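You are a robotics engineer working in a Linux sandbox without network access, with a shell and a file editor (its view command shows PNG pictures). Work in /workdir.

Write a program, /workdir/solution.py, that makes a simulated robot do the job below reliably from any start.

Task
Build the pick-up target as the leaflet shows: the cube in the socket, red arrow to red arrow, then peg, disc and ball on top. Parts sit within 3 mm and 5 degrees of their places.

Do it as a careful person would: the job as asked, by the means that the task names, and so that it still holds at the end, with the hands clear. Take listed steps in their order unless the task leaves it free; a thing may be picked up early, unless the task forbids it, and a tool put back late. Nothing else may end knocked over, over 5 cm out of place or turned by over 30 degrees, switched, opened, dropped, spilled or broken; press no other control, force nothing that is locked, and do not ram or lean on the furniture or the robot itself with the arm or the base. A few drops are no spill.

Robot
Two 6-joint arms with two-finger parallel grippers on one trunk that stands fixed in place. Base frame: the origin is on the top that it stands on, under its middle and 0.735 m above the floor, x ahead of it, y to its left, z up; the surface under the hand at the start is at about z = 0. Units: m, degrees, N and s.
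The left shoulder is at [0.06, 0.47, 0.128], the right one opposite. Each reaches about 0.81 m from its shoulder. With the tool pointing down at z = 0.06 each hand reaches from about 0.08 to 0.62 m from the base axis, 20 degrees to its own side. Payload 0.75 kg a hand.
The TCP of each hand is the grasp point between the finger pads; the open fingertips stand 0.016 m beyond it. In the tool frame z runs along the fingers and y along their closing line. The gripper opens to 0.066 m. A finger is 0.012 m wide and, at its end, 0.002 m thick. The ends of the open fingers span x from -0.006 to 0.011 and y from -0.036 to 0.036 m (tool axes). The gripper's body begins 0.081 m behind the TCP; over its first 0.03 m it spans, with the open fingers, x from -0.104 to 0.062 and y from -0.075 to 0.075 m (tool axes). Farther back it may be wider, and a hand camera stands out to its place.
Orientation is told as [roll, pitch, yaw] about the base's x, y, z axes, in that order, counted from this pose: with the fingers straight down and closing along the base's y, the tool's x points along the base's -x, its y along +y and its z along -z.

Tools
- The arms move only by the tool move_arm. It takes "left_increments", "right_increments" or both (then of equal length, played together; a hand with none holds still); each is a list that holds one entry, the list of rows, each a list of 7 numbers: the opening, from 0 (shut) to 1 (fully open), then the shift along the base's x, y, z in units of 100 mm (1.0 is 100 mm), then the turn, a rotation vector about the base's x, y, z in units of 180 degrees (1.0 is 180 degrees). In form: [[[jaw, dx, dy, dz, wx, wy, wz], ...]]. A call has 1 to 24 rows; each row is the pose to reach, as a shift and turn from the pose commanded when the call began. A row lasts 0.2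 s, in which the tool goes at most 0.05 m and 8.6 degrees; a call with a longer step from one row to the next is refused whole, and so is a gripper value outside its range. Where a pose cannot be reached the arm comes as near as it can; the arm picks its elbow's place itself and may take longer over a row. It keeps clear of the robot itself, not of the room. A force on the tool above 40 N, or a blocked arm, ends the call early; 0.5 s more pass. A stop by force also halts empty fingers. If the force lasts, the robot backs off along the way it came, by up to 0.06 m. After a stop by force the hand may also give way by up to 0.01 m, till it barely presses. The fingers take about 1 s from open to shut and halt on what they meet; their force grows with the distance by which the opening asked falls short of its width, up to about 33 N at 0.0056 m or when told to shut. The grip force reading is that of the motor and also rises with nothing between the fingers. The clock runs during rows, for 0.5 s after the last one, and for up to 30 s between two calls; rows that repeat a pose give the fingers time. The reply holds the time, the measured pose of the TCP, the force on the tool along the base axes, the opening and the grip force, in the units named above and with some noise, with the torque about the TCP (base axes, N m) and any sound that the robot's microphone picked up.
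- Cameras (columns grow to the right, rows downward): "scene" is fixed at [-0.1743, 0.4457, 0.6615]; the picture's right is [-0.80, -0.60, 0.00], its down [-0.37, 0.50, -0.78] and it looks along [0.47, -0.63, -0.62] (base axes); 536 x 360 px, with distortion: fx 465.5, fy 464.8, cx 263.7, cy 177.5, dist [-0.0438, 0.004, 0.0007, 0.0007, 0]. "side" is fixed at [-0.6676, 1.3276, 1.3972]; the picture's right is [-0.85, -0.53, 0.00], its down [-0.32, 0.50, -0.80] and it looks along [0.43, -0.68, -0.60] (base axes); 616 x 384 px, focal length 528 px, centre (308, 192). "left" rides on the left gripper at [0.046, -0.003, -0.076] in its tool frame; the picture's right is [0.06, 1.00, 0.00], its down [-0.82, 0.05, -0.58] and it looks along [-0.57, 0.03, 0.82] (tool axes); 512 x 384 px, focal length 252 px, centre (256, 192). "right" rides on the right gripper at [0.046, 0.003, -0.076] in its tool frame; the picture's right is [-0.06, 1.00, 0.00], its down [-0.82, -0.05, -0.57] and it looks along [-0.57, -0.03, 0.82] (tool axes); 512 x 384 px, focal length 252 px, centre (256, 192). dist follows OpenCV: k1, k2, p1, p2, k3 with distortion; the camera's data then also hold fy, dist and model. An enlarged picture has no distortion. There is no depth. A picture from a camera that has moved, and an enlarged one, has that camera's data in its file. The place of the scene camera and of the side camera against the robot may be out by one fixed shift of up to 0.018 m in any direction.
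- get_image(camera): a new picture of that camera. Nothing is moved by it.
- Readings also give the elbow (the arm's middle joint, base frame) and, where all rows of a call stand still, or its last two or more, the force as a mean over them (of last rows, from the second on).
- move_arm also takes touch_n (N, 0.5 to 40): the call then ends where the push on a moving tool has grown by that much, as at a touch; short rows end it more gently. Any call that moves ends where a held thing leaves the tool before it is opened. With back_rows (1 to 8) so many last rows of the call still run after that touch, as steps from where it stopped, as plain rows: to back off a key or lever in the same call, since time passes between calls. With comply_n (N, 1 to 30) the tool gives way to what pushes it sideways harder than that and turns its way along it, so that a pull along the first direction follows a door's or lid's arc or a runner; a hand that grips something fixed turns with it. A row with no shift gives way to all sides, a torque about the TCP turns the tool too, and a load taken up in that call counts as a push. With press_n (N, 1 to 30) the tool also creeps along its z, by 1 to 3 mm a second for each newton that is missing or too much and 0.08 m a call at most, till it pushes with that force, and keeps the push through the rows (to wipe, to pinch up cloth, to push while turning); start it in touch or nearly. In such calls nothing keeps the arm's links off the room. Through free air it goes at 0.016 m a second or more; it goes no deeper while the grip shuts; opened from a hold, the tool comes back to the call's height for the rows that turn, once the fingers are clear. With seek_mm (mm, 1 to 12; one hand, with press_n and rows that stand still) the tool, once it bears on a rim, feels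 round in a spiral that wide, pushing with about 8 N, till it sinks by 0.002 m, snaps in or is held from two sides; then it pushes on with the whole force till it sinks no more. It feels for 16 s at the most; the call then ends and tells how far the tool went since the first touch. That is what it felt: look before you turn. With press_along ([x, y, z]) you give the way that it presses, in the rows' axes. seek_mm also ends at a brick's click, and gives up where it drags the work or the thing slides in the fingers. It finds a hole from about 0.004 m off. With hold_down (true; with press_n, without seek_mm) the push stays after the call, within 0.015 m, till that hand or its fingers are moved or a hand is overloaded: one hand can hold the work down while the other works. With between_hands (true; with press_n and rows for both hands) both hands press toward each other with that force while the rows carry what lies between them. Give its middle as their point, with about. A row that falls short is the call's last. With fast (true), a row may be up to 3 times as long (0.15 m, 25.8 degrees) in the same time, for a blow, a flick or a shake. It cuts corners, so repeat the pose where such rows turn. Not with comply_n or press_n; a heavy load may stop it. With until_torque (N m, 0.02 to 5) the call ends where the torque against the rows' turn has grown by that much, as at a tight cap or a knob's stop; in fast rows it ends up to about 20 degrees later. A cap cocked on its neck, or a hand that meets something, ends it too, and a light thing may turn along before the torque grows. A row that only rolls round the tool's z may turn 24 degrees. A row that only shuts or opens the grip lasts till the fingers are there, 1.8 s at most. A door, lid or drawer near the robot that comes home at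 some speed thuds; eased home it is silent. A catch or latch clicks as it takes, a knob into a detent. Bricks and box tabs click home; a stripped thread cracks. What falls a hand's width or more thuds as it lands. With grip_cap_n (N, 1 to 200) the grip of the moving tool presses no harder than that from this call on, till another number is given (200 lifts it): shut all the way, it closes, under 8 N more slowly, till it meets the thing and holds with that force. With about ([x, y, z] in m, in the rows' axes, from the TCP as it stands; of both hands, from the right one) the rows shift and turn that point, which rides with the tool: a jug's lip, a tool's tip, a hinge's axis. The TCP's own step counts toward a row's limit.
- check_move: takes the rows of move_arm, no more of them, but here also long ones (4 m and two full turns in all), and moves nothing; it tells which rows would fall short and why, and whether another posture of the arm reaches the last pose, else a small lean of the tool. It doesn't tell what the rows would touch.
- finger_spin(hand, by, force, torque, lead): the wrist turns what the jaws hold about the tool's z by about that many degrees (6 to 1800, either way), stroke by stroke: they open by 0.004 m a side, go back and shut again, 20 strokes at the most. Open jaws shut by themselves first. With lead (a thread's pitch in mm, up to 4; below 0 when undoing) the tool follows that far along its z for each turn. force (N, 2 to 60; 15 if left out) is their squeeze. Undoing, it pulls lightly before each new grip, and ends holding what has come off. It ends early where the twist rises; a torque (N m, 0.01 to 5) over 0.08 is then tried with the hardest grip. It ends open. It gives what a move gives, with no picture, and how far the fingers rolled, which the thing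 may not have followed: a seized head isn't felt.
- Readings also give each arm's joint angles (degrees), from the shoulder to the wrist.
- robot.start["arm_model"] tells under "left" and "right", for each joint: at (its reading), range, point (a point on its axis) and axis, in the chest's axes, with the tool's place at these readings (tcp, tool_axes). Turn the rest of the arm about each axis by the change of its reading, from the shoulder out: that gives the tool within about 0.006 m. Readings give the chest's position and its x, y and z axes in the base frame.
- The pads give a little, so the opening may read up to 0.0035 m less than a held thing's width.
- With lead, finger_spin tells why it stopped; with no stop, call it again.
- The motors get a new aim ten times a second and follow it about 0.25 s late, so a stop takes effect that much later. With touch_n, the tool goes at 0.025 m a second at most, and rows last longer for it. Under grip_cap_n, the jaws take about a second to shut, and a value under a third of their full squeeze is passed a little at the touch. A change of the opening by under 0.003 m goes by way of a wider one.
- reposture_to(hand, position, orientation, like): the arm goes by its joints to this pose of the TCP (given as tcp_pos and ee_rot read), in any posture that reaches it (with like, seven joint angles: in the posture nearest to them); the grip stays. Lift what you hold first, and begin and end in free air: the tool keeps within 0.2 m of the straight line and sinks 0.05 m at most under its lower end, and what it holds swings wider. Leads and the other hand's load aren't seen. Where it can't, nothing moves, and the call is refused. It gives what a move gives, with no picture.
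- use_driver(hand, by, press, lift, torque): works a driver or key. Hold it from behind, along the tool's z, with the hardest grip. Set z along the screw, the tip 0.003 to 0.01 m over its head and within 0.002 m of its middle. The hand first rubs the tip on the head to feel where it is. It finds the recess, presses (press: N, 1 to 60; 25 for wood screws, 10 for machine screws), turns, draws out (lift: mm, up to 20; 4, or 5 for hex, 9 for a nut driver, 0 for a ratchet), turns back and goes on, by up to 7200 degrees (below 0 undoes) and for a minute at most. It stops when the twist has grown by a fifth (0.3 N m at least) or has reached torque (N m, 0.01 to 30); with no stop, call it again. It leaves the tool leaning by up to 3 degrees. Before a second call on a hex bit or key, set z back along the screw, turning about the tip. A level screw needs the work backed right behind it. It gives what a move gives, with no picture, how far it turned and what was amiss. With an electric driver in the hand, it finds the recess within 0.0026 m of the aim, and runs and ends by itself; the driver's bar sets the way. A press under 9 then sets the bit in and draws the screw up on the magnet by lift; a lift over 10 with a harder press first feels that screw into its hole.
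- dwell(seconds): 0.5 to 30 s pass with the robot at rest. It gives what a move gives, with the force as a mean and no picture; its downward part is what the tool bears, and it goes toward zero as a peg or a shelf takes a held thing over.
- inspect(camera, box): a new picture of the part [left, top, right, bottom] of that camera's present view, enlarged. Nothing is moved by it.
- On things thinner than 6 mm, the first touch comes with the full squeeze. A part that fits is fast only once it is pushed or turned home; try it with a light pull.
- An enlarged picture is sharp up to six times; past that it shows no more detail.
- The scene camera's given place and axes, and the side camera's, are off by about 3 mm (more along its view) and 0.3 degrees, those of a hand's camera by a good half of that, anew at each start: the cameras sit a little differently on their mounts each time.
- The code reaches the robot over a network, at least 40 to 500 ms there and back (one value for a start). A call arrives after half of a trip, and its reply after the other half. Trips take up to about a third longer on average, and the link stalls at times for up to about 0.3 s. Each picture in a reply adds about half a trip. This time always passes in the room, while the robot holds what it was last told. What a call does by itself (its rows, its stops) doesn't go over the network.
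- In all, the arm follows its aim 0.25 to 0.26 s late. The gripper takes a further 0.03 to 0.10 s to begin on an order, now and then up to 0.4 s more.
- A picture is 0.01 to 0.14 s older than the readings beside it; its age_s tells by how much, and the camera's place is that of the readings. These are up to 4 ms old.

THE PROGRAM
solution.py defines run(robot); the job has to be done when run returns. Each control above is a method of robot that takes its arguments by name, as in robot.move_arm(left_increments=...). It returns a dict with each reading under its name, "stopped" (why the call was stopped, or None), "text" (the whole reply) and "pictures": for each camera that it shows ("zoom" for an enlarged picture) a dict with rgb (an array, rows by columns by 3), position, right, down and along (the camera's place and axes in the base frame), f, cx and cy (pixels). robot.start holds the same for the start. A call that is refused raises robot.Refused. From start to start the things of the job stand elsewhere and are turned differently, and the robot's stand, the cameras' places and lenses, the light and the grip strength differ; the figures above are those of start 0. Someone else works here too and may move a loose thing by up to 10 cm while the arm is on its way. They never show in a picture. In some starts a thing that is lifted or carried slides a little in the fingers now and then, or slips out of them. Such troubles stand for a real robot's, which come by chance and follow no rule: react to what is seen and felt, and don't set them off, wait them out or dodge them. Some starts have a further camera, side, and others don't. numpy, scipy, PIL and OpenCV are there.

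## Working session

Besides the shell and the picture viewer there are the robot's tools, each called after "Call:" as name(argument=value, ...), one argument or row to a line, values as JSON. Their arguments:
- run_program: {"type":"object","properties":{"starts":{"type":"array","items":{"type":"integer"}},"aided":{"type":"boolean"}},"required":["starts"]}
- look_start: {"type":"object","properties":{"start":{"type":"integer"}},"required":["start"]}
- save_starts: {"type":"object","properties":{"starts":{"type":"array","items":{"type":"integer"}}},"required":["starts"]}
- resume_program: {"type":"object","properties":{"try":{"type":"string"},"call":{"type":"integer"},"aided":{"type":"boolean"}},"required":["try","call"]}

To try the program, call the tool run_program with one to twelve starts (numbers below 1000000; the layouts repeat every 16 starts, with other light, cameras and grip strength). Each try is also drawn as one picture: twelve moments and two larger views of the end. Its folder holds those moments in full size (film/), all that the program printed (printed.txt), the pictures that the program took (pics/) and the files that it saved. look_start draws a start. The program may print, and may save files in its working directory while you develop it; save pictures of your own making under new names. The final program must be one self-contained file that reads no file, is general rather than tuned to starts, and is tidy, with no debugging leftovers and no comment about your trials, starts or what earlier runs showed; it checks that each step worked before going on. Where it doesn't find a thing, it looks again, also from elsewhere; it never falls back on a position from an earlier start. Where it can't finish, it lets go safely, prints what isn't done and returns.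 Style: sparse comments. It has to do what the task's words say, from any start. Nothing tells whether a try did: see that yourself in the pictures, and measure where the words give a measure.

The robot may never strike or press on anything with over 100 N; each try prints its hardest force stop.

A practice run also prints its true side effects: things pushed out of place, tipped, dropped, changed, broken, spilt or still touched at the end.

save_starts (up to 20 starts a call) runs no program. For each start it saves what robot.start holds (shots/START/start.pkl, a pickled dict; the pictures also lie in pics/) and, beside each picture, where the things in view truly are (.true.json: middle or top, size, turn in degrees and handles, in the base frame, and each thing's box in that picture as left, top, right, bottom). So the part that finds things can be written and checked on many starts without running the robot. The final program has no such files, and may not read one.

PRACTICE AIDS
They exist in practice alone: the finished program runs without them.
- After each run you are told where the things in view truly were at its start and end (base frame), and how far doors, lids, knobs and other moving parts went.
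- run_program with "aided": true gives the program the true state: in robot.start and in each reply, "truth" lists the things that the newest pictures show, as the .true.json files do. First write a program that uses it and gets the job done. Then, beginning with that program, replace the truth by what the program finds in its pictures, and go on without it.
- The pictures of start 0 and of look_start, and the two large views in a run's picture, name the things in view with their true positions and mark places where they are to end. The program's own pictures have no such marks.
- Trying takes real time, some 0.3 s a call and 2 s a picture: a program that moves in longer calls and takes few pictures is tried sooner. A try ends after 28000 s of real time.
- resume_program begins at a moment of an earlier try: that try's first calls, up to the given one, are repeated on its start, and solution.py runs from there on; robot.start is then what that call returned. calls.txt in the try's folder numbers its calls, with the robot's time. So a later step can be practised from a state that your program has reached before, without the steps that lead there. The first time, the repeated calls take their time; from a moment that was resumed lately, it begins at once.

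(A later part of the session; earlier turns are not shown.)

View /workdir/v/t.png

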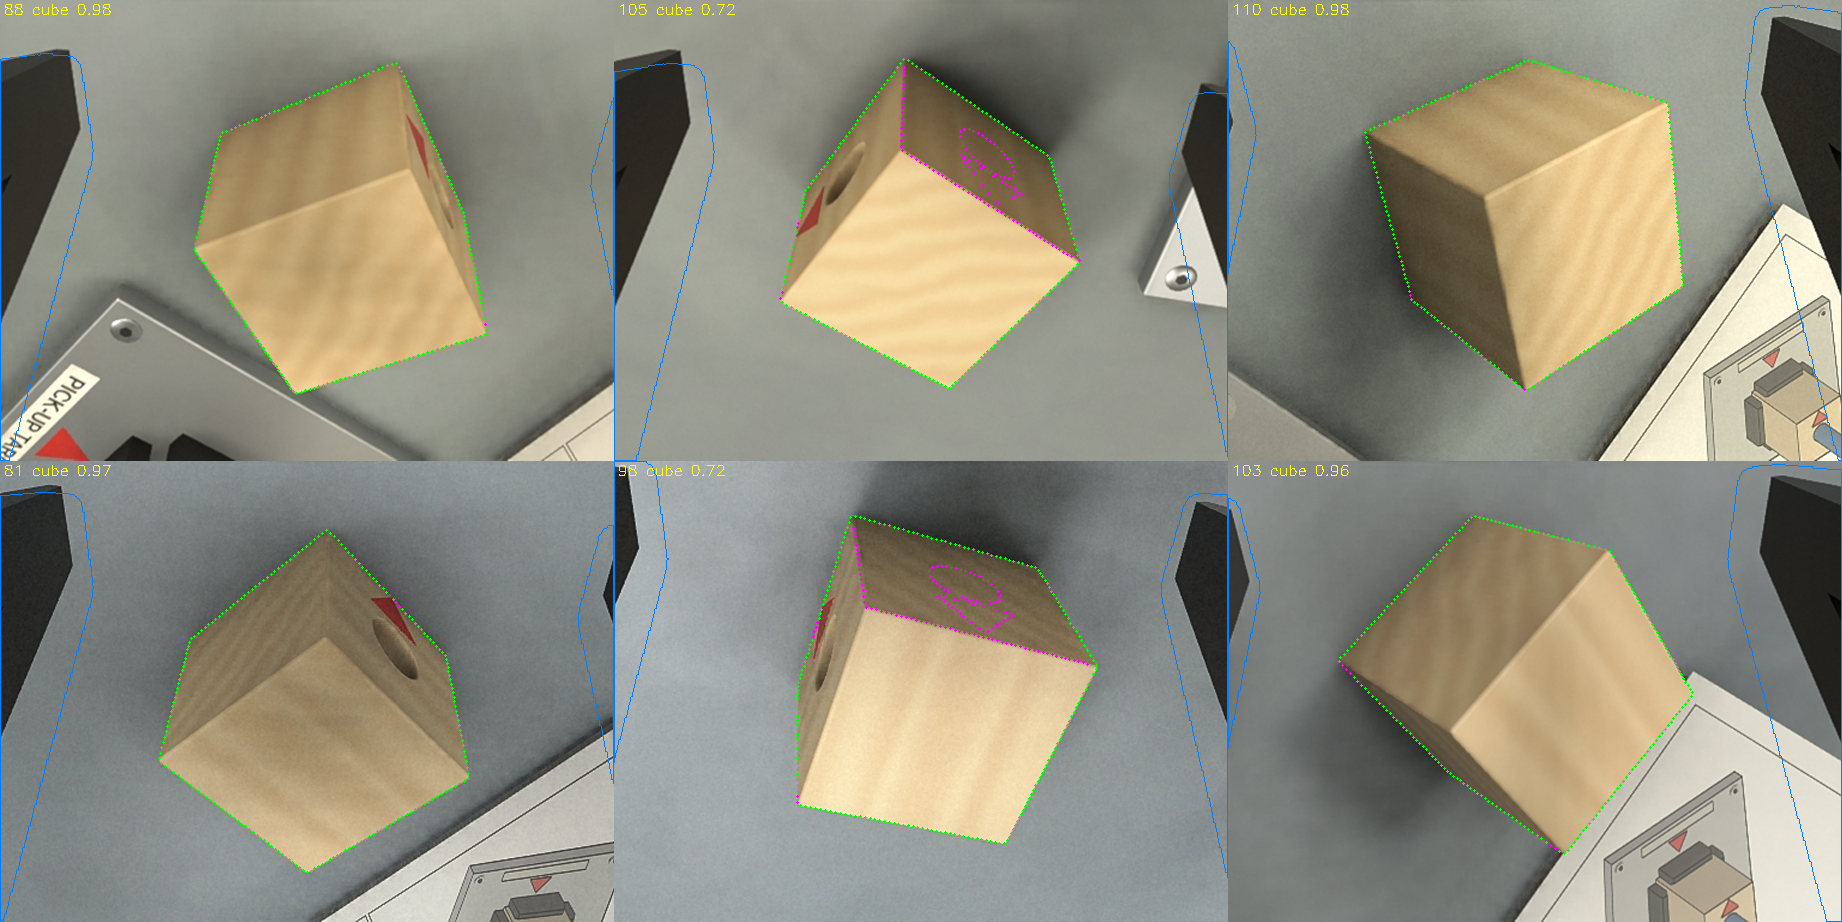

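```bash
cd /workdir && cat mk.sh && wc -l src/*.py && cat src/a_geo.py src/b_vis.py
```

```text
#!/bin/bash
cd /workdir; cat src/[a-e]_*.py > core.py
if [ "$1" = final ]; then cp core.py solution.py; else cat core.py dev/wrap.py $1 > solution.py; fi
python3 -c "import ast;ast.parse(open('/workdir/solution.py').read())"
  217 src/a_geo.py
  337 src/b_vis.py
  252 src/c_arm.py
  161 src/d_plan.py
  534 src/e_job.py
 1501 total
"""Builds the pick-up target: the cube in the socket, then peg, disc and ball on top.

Known shapes are fitted to the pictures to find the things. The arms are calibrated on the
socket plate, and each part is aligned by the camera of the hand that holds it.
Lengths are in metres, angles in degrees, poses are 4x4 matrices in the base frame.
"""
import itertools
from collections import Counter, namedtuple
from contextlib import suppress

import cv2
import numpy as np
from scipy.optimize import least_squares
from scipy.spatial.transform import Rotation


class Trouble(Exception):
    """A step did not work; the scene has to be looked at anew."""


# ---------------------------------------------------------------- geometry

def pose(rotation=None, position=(0, 0, 0)):
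    T = np.eye(4)
    if rotation is not None:
        T[:3, :3] = rotation
    T[:3, 3] = position
    return T


def shift(x=0.0, y=0.0, z=0.0):
    return pose(None, (x, y, z))


def turn(axis, degrees):
    """Turn about the axis 0, 1 or 2; an array of angles gives an array of poses."""
    a = np.radians(degrees)
    i, j = (axis + 1) % 3, (axis + 2) % 3
    T = np.tile(np.eye(4), np.shape(a) + (1, 1))
    T[..., i, i] = T[..., j, j] = np.cos(a)
    T[..., j, i] = np.sin(a)
    T[..., i, j] = -np.sin(a)
    return T


def inverse(T):
    return np.linalg.inv(T)


def apply(T, points):
    return points @ np.swapaxes(T[..., :3, :3], -1, -2) + T[..., None, :3, 3]


def nudged(T, step):
    """T turned about its own origin by step[:3] (radians) and moved by step[3:]."""
    return pose(Rotation.from_rotvec(step[:3]).as_matrix() @ T[:3, :3], T[:3, 3] + step[3:])


def offset(T, start):
    """The step that takes start to T."""
    return np.r_[Rotation.from_matrix(T[:3, :3] @ start[:3, :3].T).as_rotvec(), T[:3, 3] - start[:3, 3]]


def angle(a, b):
    return np.degrees(np.arctan2(np.linalg.norm(np.cross(a, b)), np.dot(a, b)))


def unit(v):
    return v / (np.linalg.norm(v, axis=-1, keepdims=True) + 1e-12)


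def aimed(T, old, new):
    """T turned the shortest way so that the direction old becomes new."""
    return nudged(T, np.r_[unit(np.cross(old, new)) * np.radians(angle(old, new)), 0, 0, 0])


def heading(T):
    return np.degrees(np.arctan2(T[1, 0], T[0, 0]))


def grid(*axes):
    return np.array(list(itertools.product(*axes)), float)


def ring(radius, z, count=48):
    a = np.arange(count) * 2 * np.pi / count
    return np.c_[radius * np.cos(a), radius * np.sin(a), np.full(count, z)]


def globe(radius, count):
    z = np.linspace(-1, 1, count)
    a = np.arange(count) * np.pi * (3 - np.sqrt(5))
    return radius * np.c_[np.sqrt(1 - z * z) * np.cos(a), np.sqrt(1 - z * z) * np.sin(a), z]


UP = np.array([0.0, 0.0, 1.0])
DOWN = turn(1, 180)
QUARTERS = turn(2, [0, 90, 180, 270])


class Solid:
    """A box of these half sizes, or a cylinder (radius, half height), grown by pad."""

    def __init__(self, place, half, pad=0.0, ground=False):
        self.place, self.half, self.pad, self.ground = place, np.array(half, float), pad, ground
        self.back = inverse(place).astype(np.float32)

    def moved(self, T):
        return Solid(T @ self.place, self.half, self.pad, self.ground)

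    def distance(self, points):
        p = np.abs(points.astype(np.float32) @ self.back[:3, :3].T + self.back[:3, 3])
        sides = [p[..., i] for i in range(3)] if len(self.half) == 3 else [np.hypot(p[..., 0], p[..., 1]), p[..., 2]]
        d = [side - np.float32(half) for side, half in zip(sides, self.half)]
        outside = np.sqrt(sum(np.maximum(e, 0) ** 2 for e in d))
        return outside + np.minimum(np.maximum.reduce(d), 0) - self.pad


# ---------------------------------------------------------------- the things

# A contour is the outline of a convex set of points, stronger in its hue inside than outside.
# A mark lies on the face that looks along facing; a crease counts only inside the first contour.
Contour = namedtuple("Contour", "points hue solid facing crease", defaults=(0, None, False))
Shape = namedtuple("Shape", "solids contours")
# grip: height of the TCP over the part's middle; seat: height of that middle over the thing below;
# entry: how far the part goes into or onto it; play: the sideways error that its lead-in takes up.
Part = namedtuple("Part", "width half_height grip base seat entry play")

PLATE_TOP = 0.008
PARTS = {
    "cube": Part(0.050, 0.025, 0.011, "plate", 0.025, 0.0143, 0.0007),
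    "peg": Part(0.016, 0.040, 0.024, "cube", 0.037, 0.0280, 0.0006),
    "disc": Part(0.039, 0.013, 0.007, "peg", 0.039, 0.0140, 0.0006),
    "ball": Part(0.050, 0.025, 0.003, "disc", 0.034, 0.0040, 0.0012),
}
SEARCH_ORDER = ("ball", "peg", "cube", "disc")


def make_shapes():
    def arrow(tip, back, half_width, z):
        return np.array([[tip, 0, z], [back, half_width, z], [back, -half_width, z]])

    wall = np.r_[grid((0.02575, 0.03375), (-0.0217, 0.0217), (0, 0.0117)),
                 grid((0.02715, 0.03235), (-0.0203, 0.0203), (0.0143,))]
    plate = Shape(
        [Solid(shift(-0.005, 0, -0.004), (0.065, 0.07, 0.004), ground=True)]
        + [Solid(T @ shift(0.02975, 0, 0.007), (0.004, 0.0217, 0.007), ground=True) for T in QUARTERS],
        [Contour(apply(T, wall), "dark", k + 1) for k, T in enumerate(QUARTERS)]
        + [Contour(arrow(-0.0375, -0.05355, 0.0102, 0), "red", 0, UP),
           Contour(grid((-0.07, 0.06), (-0.07, 0.07), (0,)), "either", 0, UP)])
    side, flat = (-0.025, 0.025), (-0.0245, 0.0245)
    cube = Shape(
        [Solid(shift(), (0.025, 0.025, 0.025))],
        [Contour(np.r_[grid(side, flat, flat), grid(flat, side, flat), grid(flat, flat, side)], "wood"),
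         Contour(ring(0.00843, 0.025), "dark", 0, UP), Contour(arrow(-0.02335, -0.01075, 0.00907, 0.0253), "red", 0, UP),
         Contour(0.995 * grid(side, side, (0.025,)), "bright", 0, UP, True)])
    peg = Shape(
        [Solid(shift(), (0.008, 0.04))],
        [Contour(np.concatenate([ring(0.008, s * 0.0376) for s in (-1, 1)]
                                + [ring(0.0069, s * 0.04) for s in (-1, 1)]), "blue")])
    peg_in_holder = Shape(
        peg.solids, [Contour(np.r_[ring(0.008, -0.024), ring(0.008, 0.0376), ring(0.0069, 0.04)], "blue")])
    disc = Shape(
        [Solid(shift(), (0.0195, 0.013))],
        [Contour(np.concatenate([ring(0.0195, s * 0.0124) for s in (-1, 1)]
                                + [ring(0.0189, s * 0.013) for s in (-1, 1)]), "wood"),
         Contour(ring(0.013, 0.013), "pale", 0, UP), Contour(ring(0.0085, -0.013), "dark", 0, -UP),
         Contour(ring(0.0192, 0.0127), "bright", 0, UP, True)])
    ball = Shape([Solid(shift(), (0, 0, 0), 0.025)], [Contour(globe(0.0248, 900), "red")])
    holder = Shape(
        [Solid(shift(0, -0.042, 0.004), (0.025, 0.0735, 0.004), ground=True),
         Solid(shift(0, 0, 0.016), (0.0135, 0.008)), Solid(shift(0, -0.08, 0.012), (0.018, 0.004), ground=True)],
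        [Contour(grid((-0.025, 0.025), (-0.1155, 0.0315), (0, 0.008)), "dark")])
    face = shift(-0.0965) @ turn(1, 29.2)
    leaflet = Shape(
        [Solid(face @ shift(0.012, 0, 0.152), (0.012, 0.21, 0.152)), Solid(shift(), (0.0965, 0.21, 0.003))],
        [Contour(apply(face, grid((0,), (-0.21, 0.21), (0.002, 0.303))), "bright")])
    return dict(plate=plate, cube=cube, peg=peg, peg_in_holder=peg_in_holder, disc=disc, ball=ball, holder=holder,
                leaflet=leaflet)


SHAPES = make_shapes()
CUBE_TURNS = np.array(sorted((pose(R) for R in Rotation.create_group("O").as_matrix()), key=lambda T: -np.trace(T)))
# The turns after which only its marks tell that a thing is turned; the first of them is none.
TWINS = {"plate": QUARTERS, "cube": CUBE_TURNS, "disc": np.array([np.eye(4), DOWN])}


def solids_of(name, T):
    return [solid.moved(T) for solid in SHAPES[name].solids]


def set_down(name, T):
    return shift(z=-apply(T, SHAPES[name].contours[0].points)[:, 2].min()) @ T


def levelled(name, T, within):
    """The nearest attitude in which the thing rests on a level surface, if T is that near to it."""
    if name == "ball":
        return pose(None, T[:3, 3])
    if name == "cube":
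        up = max(np.r_[T[:3, :3].T, -T[:3, :3].T], key=lambda v: v[2])
    elif abs(T[2, 2]) > 0.7:
        up = T[:3, 2] * np.sign(T[2, 2])
    else:
        up = unit(UP - T[2, 2] * T[:3, 2])
        T = pose(np.c_[up, np.cross(T[:3, 2], up), T[:3, 2]], T[:3, 3])
    return aimed(T, up, UP) if angle(up, UP) < within else T


def apart(name, T, other):
    """Distance and angle between two poses of a thing, leaving out the turns that its shape does not show."""
    step = offset(T, other)
    tilt = angle(T[:3, 2], other[:3, 2])
    turned = {"ball": 0, "disc": tilt, "peg": min(tilt, 180 - tilt)}.get(name, np.degrees(np.linalg.norm(step[:3])))
    return np.linalg.norm(step[3:]), turned


# ---------------------------------------------------------------- vision

Fit = namedtuple("Fit", "T score seen information marks", defaults=(None, None))
NO_FIT = Fit(None, 0.0, 0.0)
EDGE_CONTRAST = {"dark": 0.2, "bright": 0.06, "either": 0.08, "red": 0.15, "wood": 0.07, "blue": 0.1, "pale": 0.06}


def hue_of(rgb, hue):
    """How much of a hue there is, as a log ratio, so that steps in it do not depend on the light."""
    r, g, b = (np.log(rgb[..., i] + 14) for i in range(3))
    if hue in ("dark", "bright", "either"):
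        return (r + g + b) / (-3 if hue == "dark" else 3)
    if hue == "pale":
        return b - 1.6 * r + 0.2 * g
    return {"red": r - g, "wood": r - b, "blue": b - r}[hue]


def sample(image, pixels):
    flat = pixels.reshape(-1, 2).astype(np.float32)
    count = len(flat)
    flat = np.resize(flat, (count // 1024 + 1, 1024, 2))
    values = cv2.remap(image, flat, None, cv2.INTER_LINEAR, borderMode=cv2.BORDER_REPLICATE)
    return values.reshape((-1,) + image.shape[2:])[:count].reshape(pixels.shape[:-1] + image.shape[2:])


def camera_pose(picture):
    axes = np.c_[picture["right"], picture["down"], picture["along"]]
    return pose(Rotation.from_matrix(axes).as_matrix(), picture["position"])


def depth_inside(polygon, pixels):
    edges = np.roll(polygon, -1, 0) - polygon
    normals = unit(np.c_[edges[:, 1], -edges[:, 0]])
    return -(pixels @ normals.T - (polygon * normals).sum(1)).max(1)


class View:
    """A picture without distortion, with the corrected pose of its camera."""

    def __init__(self, picture, correction):
        self.f = picture["f"]
        self.centre = np.array([picture["cx"], picture["cy"]]) - 0.5
        rgb = np.ascontiguousarray(picture["rgb"])
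        if picture.get("dist") is not None:
            ideal = np.array([[self.f, 0, self.centre[0]], [0, self.f, self.centre[1]], [0, 0, 1]])
            lens = ideal.copy()
            lens[1, 1] = picture.get("fy", self.f)
            rgb = cv2.undistort(rgb, lens, np.array(picture["dist"], float), None, ideal)
        self.rgb = rgb.astype(np.float32)
        self.size = np.array(rgb.shape[1::-1])
        self.T = correction @ camera_pose(picture)
        self.eye, self.back = self.T[:3, 3], inverse(self.T)
        self.covered = np.zeros(rgb.shape[:2], np.float32)
        self.smooth = {}

    def project(self, points):
        c = points @ self.back[:3, :3].T + self.back[:3, 3]
        return c[..., :2] / np.maximum(c[..., 2:], 0.004) * self.f + self.centre

    def scale(self, point):
        """Pixels to the metre at that point."""
        return self.f / max((point - self.eye) @ self.T[:3, 2], 0.02)

    def hull(self, points):
        pixels = self.project(points)
        order = cv2.convexHull(pixels.astype(np.float32), returnPoints=False)[:, 0]
        return order, pixels[order]

    def cover(self, points, margin):
        polygon = np.round(self.hull(points)[1]).astype(np.int32)
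        cv2.fillConvexPoly(self.covered, polygon, 1.0)
        cv2.polylines(self.covered, [polygon], True, 1.0, 2 * int(margin) + 1)

    def shows(self, pixels):
        inside = ((pixels > 3) & (pixels < self.size - 4)).all(-1)
        return inside & (sample(self.covered, pixels) < 0.1)

    def blurred(self, hue, sigma):
        if (hue, sigma) not in self.smooth:
            self.smooth[hue, sigma] = hue_of(cv2.GaussianBlur(self.rgb, (0, 0), sigma), hue)
        return self.smooth[hue, sigma]

    def hidden(self, points, solids, margin):
        """Which points have one of the solids in front of them."""
        steps = np.r_[np.arange(0.003, 0.06, 0.003), np.arange(0.06, 0.3, 0.006)]
        rays = self.eye - points
        line = points[:, None] + unit(rays)[:, None] * np.minimum(steps, np.linalg.norm(rays, axis=1)[:, None])[..., None]
        blocked = np.zeros(len(points), bool)
        spread = np.linalg.norm(points - points.mean(0), axis=1).max()
        for solid in solids:
            if solid.distance(line.mean(0)).min() < spread + 0.01:
                blocked |= (solid.distance(line) < np.minimum(margin, steps / 4)).any(1)
        return blocked

    def likeness(self, name):
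        """How much each pixel has the colour of a part, from 0 to 1."""
        logs = np.log(cv2.GaussianBlur(self.rgb, (0, 0), 0.8) + 14)
        rg, gb = logs[..., 0] - logs[..., 1], logs[..., 1] - logs[..., 2]
        grey = (np.abs(rg) < 0.2) & (np.abs(gb) < 0.2) & (logs[..., 1] > 4.3)
        if grey.any():
            rg, gb = rg - np.median(rg[grey]), gb - np.median(gb[grey])
        if name == "ball":
            return np.clip((rg - 0.35) / 0.3, 0, 1) * (gb < 0.35)
        if name == "peg":
            return np.clip((-rg - gb - 0.25) / 0.25, 0, 1) * (rg < -0.1) * (gb < -0.1)
        return np.clip((rg + gb - 0.14) / 0.12, 0, 1) * (rg > 0.03) * (rg < 0.55) * (gb > 0.07) * (gb < 0.65)


def outline(view, name, T, others=None, spacing=4.0):
    """Points along the contours of a thing: contour numbers, points, outward normals, visibility."""
    shape = SHAPES[name]
    margin = min(3 / view.scale(T[:3, 3]), 0.003)
    own = solids_of(name, T)
    body = view.hull(apply(T, shape.contours[0].points))[1]
    found = []
    for number, contour in enumerate(shape.contours):
        world = apply(T, contour.points)
        if contour.facing is not None and unit(view.eye - world.mean(0)) @ T[:3, :3] @ contour.facing < 0.15:
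            continue
        order, corners = view.hull(world)
        edges = np.roll(corners, -1, 0) - corners
        lengths = np.linalg.norm(edges, axis=1) + 1e-9
        ends = np.cumsum(lengths)
        count = int(np.clip(ends[-1] / spacing, 10, 260))
        along = (np.arange(count) + 0.5) * ends[-1] / count
        k = np.searchsorted(ends, along)
        rest = ((ends[k] - along) / lengths[k])[:, None]
        points = world[order[k]] * rest + world[np.roll(order, -1)[k]] * (1 - rest)
        normals = np.c_[edges[k, 1], -edges[k, 0]] / lengths[k, None]
        pixels = view.project(points)
        visible = view.shows(pixels)
        if others is not None:
            visible &= ~view.hidden(points, others + own[:contour.solid] + own[contour.solid + 1:], margin)
        keep = depth_inside(body, pixels) > 4 if contour.crease else np.ones(count, bool)
        found.append((np.full(count, number)[keep], points[keep], normals[keep], visible[keep]))
    return [np.concatenate(column) for column in zip(*found)]


def find_edges(view, pixels, normals, hue, reach):
    """Distance along each normal to the best edge of that hue, and whether it is clear enough."""
    steps = np.arange(-reach - 3, reach + 3.01, 0.5)
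    line = pixels[:, None] + steps[:, None] * normals[:, None]
    across = np.c_[-normals[:, 1], normals[:, 0]][:, None]
    colours = sum(sample(view.rgb, line + k * across) for k in (-1, 0, 1)) / 3
    level = hue_of(colours, hue)
    drop = (level[:, :-6] - level[:, 6:])[:, 3:-3]
    if hue == "either":
        drop = np.abs(drop)
    steps = steps[6:-6]
    best = (np.minimum(drop, 2 * EDGE_CONTRAST[hue] + 0.3 * drop) * (1 - 0.4 * (steps / reach) ** 2)).argmax(1)
    rows = np.arange(len(pixels))
    window = colours[rows[:, None], best[:, None] + np.arange(13)]
    contrast = window[:, :2].mean(1) - window[:, -2:].mean(1)
    slope = np.maximum(-(np.diff(window, axis=1) * contrast[:, None]).sum(2), 0) ** 2 + 1e-6
    fine = slope @ (np.arange(12) - 5.5) / 2 / slope.sum(1)
    return steps[best] + fine, drop[rows, best] > EDGE_CONTRAST[hue]


def slide(view, name, T, span, others=None, level=False):
    """Moves a guess by up to span across the picture to where its contours have the most contrast."""
    scale = view.scale(T[:3, 3])
    step = int(np.clip(round(span * scale / 14), 1, 4))
    numbers, points, normals, visible = outline(view, name, T, others, 7.0)
    count = int(span * scale / step)
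    moves = step * grid(*[range(-count, count + 1)] * 2)
    total = np.zeros(len(moves))
    for number, contour in enumerate(SHAPES[name].contours):
        use = (numbers == number) & (visible | (others is None))
        if use.any() and contour.hue != "either" and not contour.crease:
            image = view.blurred(contour.hue, 0.5 + 0.5 * step)
            pixels, reach = view.project(points[use]) + moves[:, None], normals[use] * (1 + step)
            drop = (sample(image, pixels - reach) - sample(image, pixels + reach)) / EDGE_CONTRAST[contour.hue]
            total += (np.clip(drop, -1, 3) * view.shows(pixels)).sum(1)
    total *= 1 - 0.15 * (moves ** 2).sum(1) / (span * scale) ** 2
    move = view.T[:3, :2] @ moves[total.argmax()] / scale
    ray = T[:3, 3] + move - view.eye
    if level and unit(ray)[2] < -0.2:
        move -= ray * move[2] / ray[2]
    return shift(*move) @ T, total.max() / len(points)


def stiffness(turns, shifts, axes=np.eye(3)):
    """Inverse covariance of a pose that is known to so many degrees and metres along these axes."""
    frame = np.kron(np.eye(2), axes)
    return frame @ np.diag(np.r_[np.radians(turns), shifts] ** -2.0) @ frame.T


def fit(view, name, T, prior, others, reaches=(9, 6, 4, 2, 2)):
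    """Pulls a guess onto the edges in the picture. The score is the share of its contours found."""
    start, contours = T, SHAPES[name].contours
    for reach in reaches:
        numbers, points, normals, visible = outline(view, name, T, others)
        if visible.sum() < 12:
            return NO_FIT
        numbers, points, normals = numbers[visible], points[visible], normals[visible]
        pixels = view.project(points)
        distance, clear = np.zeros(len(points)), np.zeros(len(points), bool)
        for number in set(numbers):
            k = numbers == number
            distance[k], clear[k] = find_edges(view, pixels[k], normals[k], contours[number].hue, reach)
        edges = pixels + distance[:, None] * normals
        local = apply(inverse(T), points)
        for _ in range(4):
            points = apply(T, local)
            c = apply(view.back, points)
            miss = ((view.project(points) - edges) * normals).sum(1)
            pull = (view.f / c[:, 2:] * np.c_[normals, -(normals * c[:, :2]).sum(1) / c[:, 2]]) @ view.T[:3, :3].T
            jacobian = np.c_[np.cross(points - T[:3, 3], pull), pull]
            weight = clear / (1 + (miss / (0.35 * reach)) ** 2) ** 2 / (0.4 + 0.2 * reach) ** 2
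            information = jacobian.T @ (jacobian * weight[:, None])
            T = nudged(T, -np.linalg.solve(information + prior, jacobian.T @ (weight * miss) + prior @ offset(T, start)))
    good = clear & (np.abs(miss) < max(1.0, 0.0003 * view.scale(T[:3, 3])))
    sure = np.array([c.hue != "either" and not c.crease for c in contours])[numbers]
    return Fit(T, good[sure].sum() / (sure.sum() + 3), visible.mean(), information)


def with_marks(view, name, found, others):
    """Adds to a fit, for each of its twins, how the picture speaks for (1) or against (-1) the marks."""
    if found.T is None or name not in TWINS:
        return found
    marks = []
    for twin in TWINS[name]:
        numbers, points, normals, visible = outline(view, name, found.T @ twin, others)
        votes = []
        for number, contour in enumerate(SHAPES[name].contours):
            k = visible & (numbers == number)
            if k.any() and contour.facing is not None and contour.hue != "either" and not contour.crease:
                votes += list(2 * find_edges(view, view.project(points[k]), normals[k], contour.hue, 2.5)[1] - 1)
        marks.append(sum(votes) / (len(votes) + 6))
    return found._replace(marks=np.array(marks))


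def as_marked(name, found):
    """The pose of a fit, or its twin if the marks clearly speak for that."""
    if name in TWINS and found.marks.max() > found.marks[0] + 0.25:
        return found.T @ TWINS[name][found.marks.argmax()]
    return found.T


def sweep(view, image, inside, outside, places, yaws):
    """The best places on the bench for a pattern that is high in the image inside and low outside."""
    best, turned = np.full(len(places), -np.inf), np.zeros(len(places))
    for yaw in yaws:
        score = 0
        for sign, probes in ((1, inside), (-1, outside)):
            pixels = view.project(places[:, None].astype(np.float32) + apply(turn(2, yaw), probes).astype(np.float32))
            shown = view.shows(pixels)
            score = score + sign * (sample(image, pixels) * shown).sum(1) / np.maximum(shown.sum(1), 1)
            score[shown.mean(1) < 0.5] = -np.inf
        turned[score > best] = yaw
        best = np.maximum(best, score)
    found = []
    while len(found) < 4 and best.max() > 0.12:
        k = best.argmax()
        found.append(shift(*places[k]) @ turn(2, turned[k]))
        best[np.linalg.norm(places - places[k], axis=1) < 0.035] = -np.inf
    return found


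def bench(x0, x1, y, step, z=0.0):
    return np.stack(np.meshgrid(np.arange(x0, x1, step), np.arange(-y, y, step), [z]), -1).reshape(-1, 3)


def candidates(view, name, known):
    """Places in a whole picture that may hold the thing, the likeliest first."""
    light = view.blurred("bright", 0.8)
    if name == "plate":
        walls = apply(QUARTERS, grid((0.03,), (-0.016, 0, 0.016), (0.008,))).reshape(-1, 3)
        floor = apply(QUARTERS, np.array([[0.005, 0, 0], [0.055, 0.02, 0], [0.055, -0.02, 0], [0.045, 0.045, 0]]))
        return sweep(view, -light, walls, floor.reshape(-1, 3), bench(0.1, 0.55, 0.35, 0.005, PLATE_TOP),
                     range(-45, 45, 15))
    if name == "leaflet":
        def border(inset):
            w, low, high = 0.21 - inset, inset, 0.303 - inset
            points = np.r_[grid((0,), np.linspace(-w, w, 7), (low, high)), grid((0,), (-w, w), (0.06, 0.15, 0.24))]
            return apply(shift(-0.0965) @ turn(1, 29.2), points)
        paper = cv2.morphologyEx(light, cv2.MORPH_CLOSE, np.ones((5, 5)))
        return sweep(view, np.maximum(paper, np.median(light) - 0.1), border(0.009), border(-0.012),
                     bench(0.3, 0.72, 0.45, 0.01), range(-30, 31, 5))
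    likeness = view.likeness(name).astype(np.float32)
    for other, T in known.items():
        if other in PARTS and other != name and {name, other} == {"cube", "disc"}:
            cv2.fillConvexPoly(likeness, view.hull(apply(T, SHAPES[other].contours[0].points))[1].astype(np.int32), 0)
    part = PARTS[name]
    radius, z = part.width / 2, part.half_height + (PLATE_TOP if name == "peg" else 0)
    inside = np.r_[ring(0.6 * radius, 0.5 * part.half_height, 6), ring(0.6 * radius, -0.3 * part.half_height, 6)]
    places = bench(-0.05, 0.72, 0.62, 0.005, z)
    pixels = view.project(places)
    places = places[view.shows(pixels) & (sample(cv2.blur(likeness, (9, 9)), pixels) > 0.1)]
    if len(places) and "leaflet" in known:
        places = places[~view.hidden(places, solids_of("leaflet", known["leaflet"]), 0.004)]
    if not len(places):
        return []
    return sweep(view, likeness, inside, ring(1.7 * radius + 0.008, 0, 10), places, (0,))


def attitudes(name, T):
    """The ways in which a thing that was spotted at T may stand or lie there."""
    if name in ("plate", "leaflet", "ball", "peg_in_holder"):
        return [T]
    if name == "holder":
        return [T @ turn(2, yaw) for yaw in range(0, 360, 15)]
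    if name == "cube":
        return [T @ turn(2, yaw) for yaw in range(0, 90, 10)]
    lying = [set_down(name, T @ turn(2, yaw) @ turn(1, 90)) for yaw in range(0, 180 if name == "peg" else 360, 15)]
    return [T] + ([T @ DOWN] if name == "disc" else []) + lying


def leanings(name, T):
    """The ways in which a part may have come to rest on or against other things."""
    if name == "ball":
        turns = [np.eye(4)]
    elif name == "cube":
        turns = [turn(2, yaw) @ turn(1, a) @ turn(0, b) for yaw, a, b in grid(range(0, 90, 15), *[(-30, -15, 0, 15, 30)] * 2)]
    else:
        turns = [aimed(np.eye(4), UP, axis) for axis in globe(1, 150)[1:-1] if name == "disc" or axis[2] > -0.1]
    return [shift(*T[:2, 3], z) @ R for z in (0.03, 0.065) for R in turns]


def identify(view, name, spot, others, askew=False):
    """Fits a thing near a spot without knowing how it is turned."""
    prior = stiffness((20, 20, 30), (0.03, 0.03, 0.03)) if askew else stiffness((1, 1, 30), (0.03, 0.03, 0.005))
    ray = spot[:3, 3] - view.eye
    guesses = []
    for T in (leanings if askew else attitudes)(name, spot):
        T = pose(T[:3, :3], view.eye + ray * (T[2, 3] - view.eye[2]) / ray[2])
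        guesses.append(slide(view, name, T, 0.03 if name.startswith("peg") else 0.018, None, True))
    guesses = guesses[:1] + sorted(guesses[1:], key=lambda guess: -guess[1])[:12 if askew else 4]
    fits = [fit(view, name, T, prior, others, (12, 9, 9, 6, 4, 2, 2)[2 * (not askew):]) for T, _ in guesses]
    best = max(fits, key=lambda f: f.score + 0.08 * (f is fits[0] and name != "cube" and not askew))
    if name in TWINS and best.T is not None:
        best = fit(view, name, as_marked(name, with_marks(view, name, best, others)), prior, others, (4, 2, 2))
    if name == "peg" and not askew:
        best = max(best, identify(view, "peg_in_holder", spot, others), key=lambda f: f.score)
    return best
```

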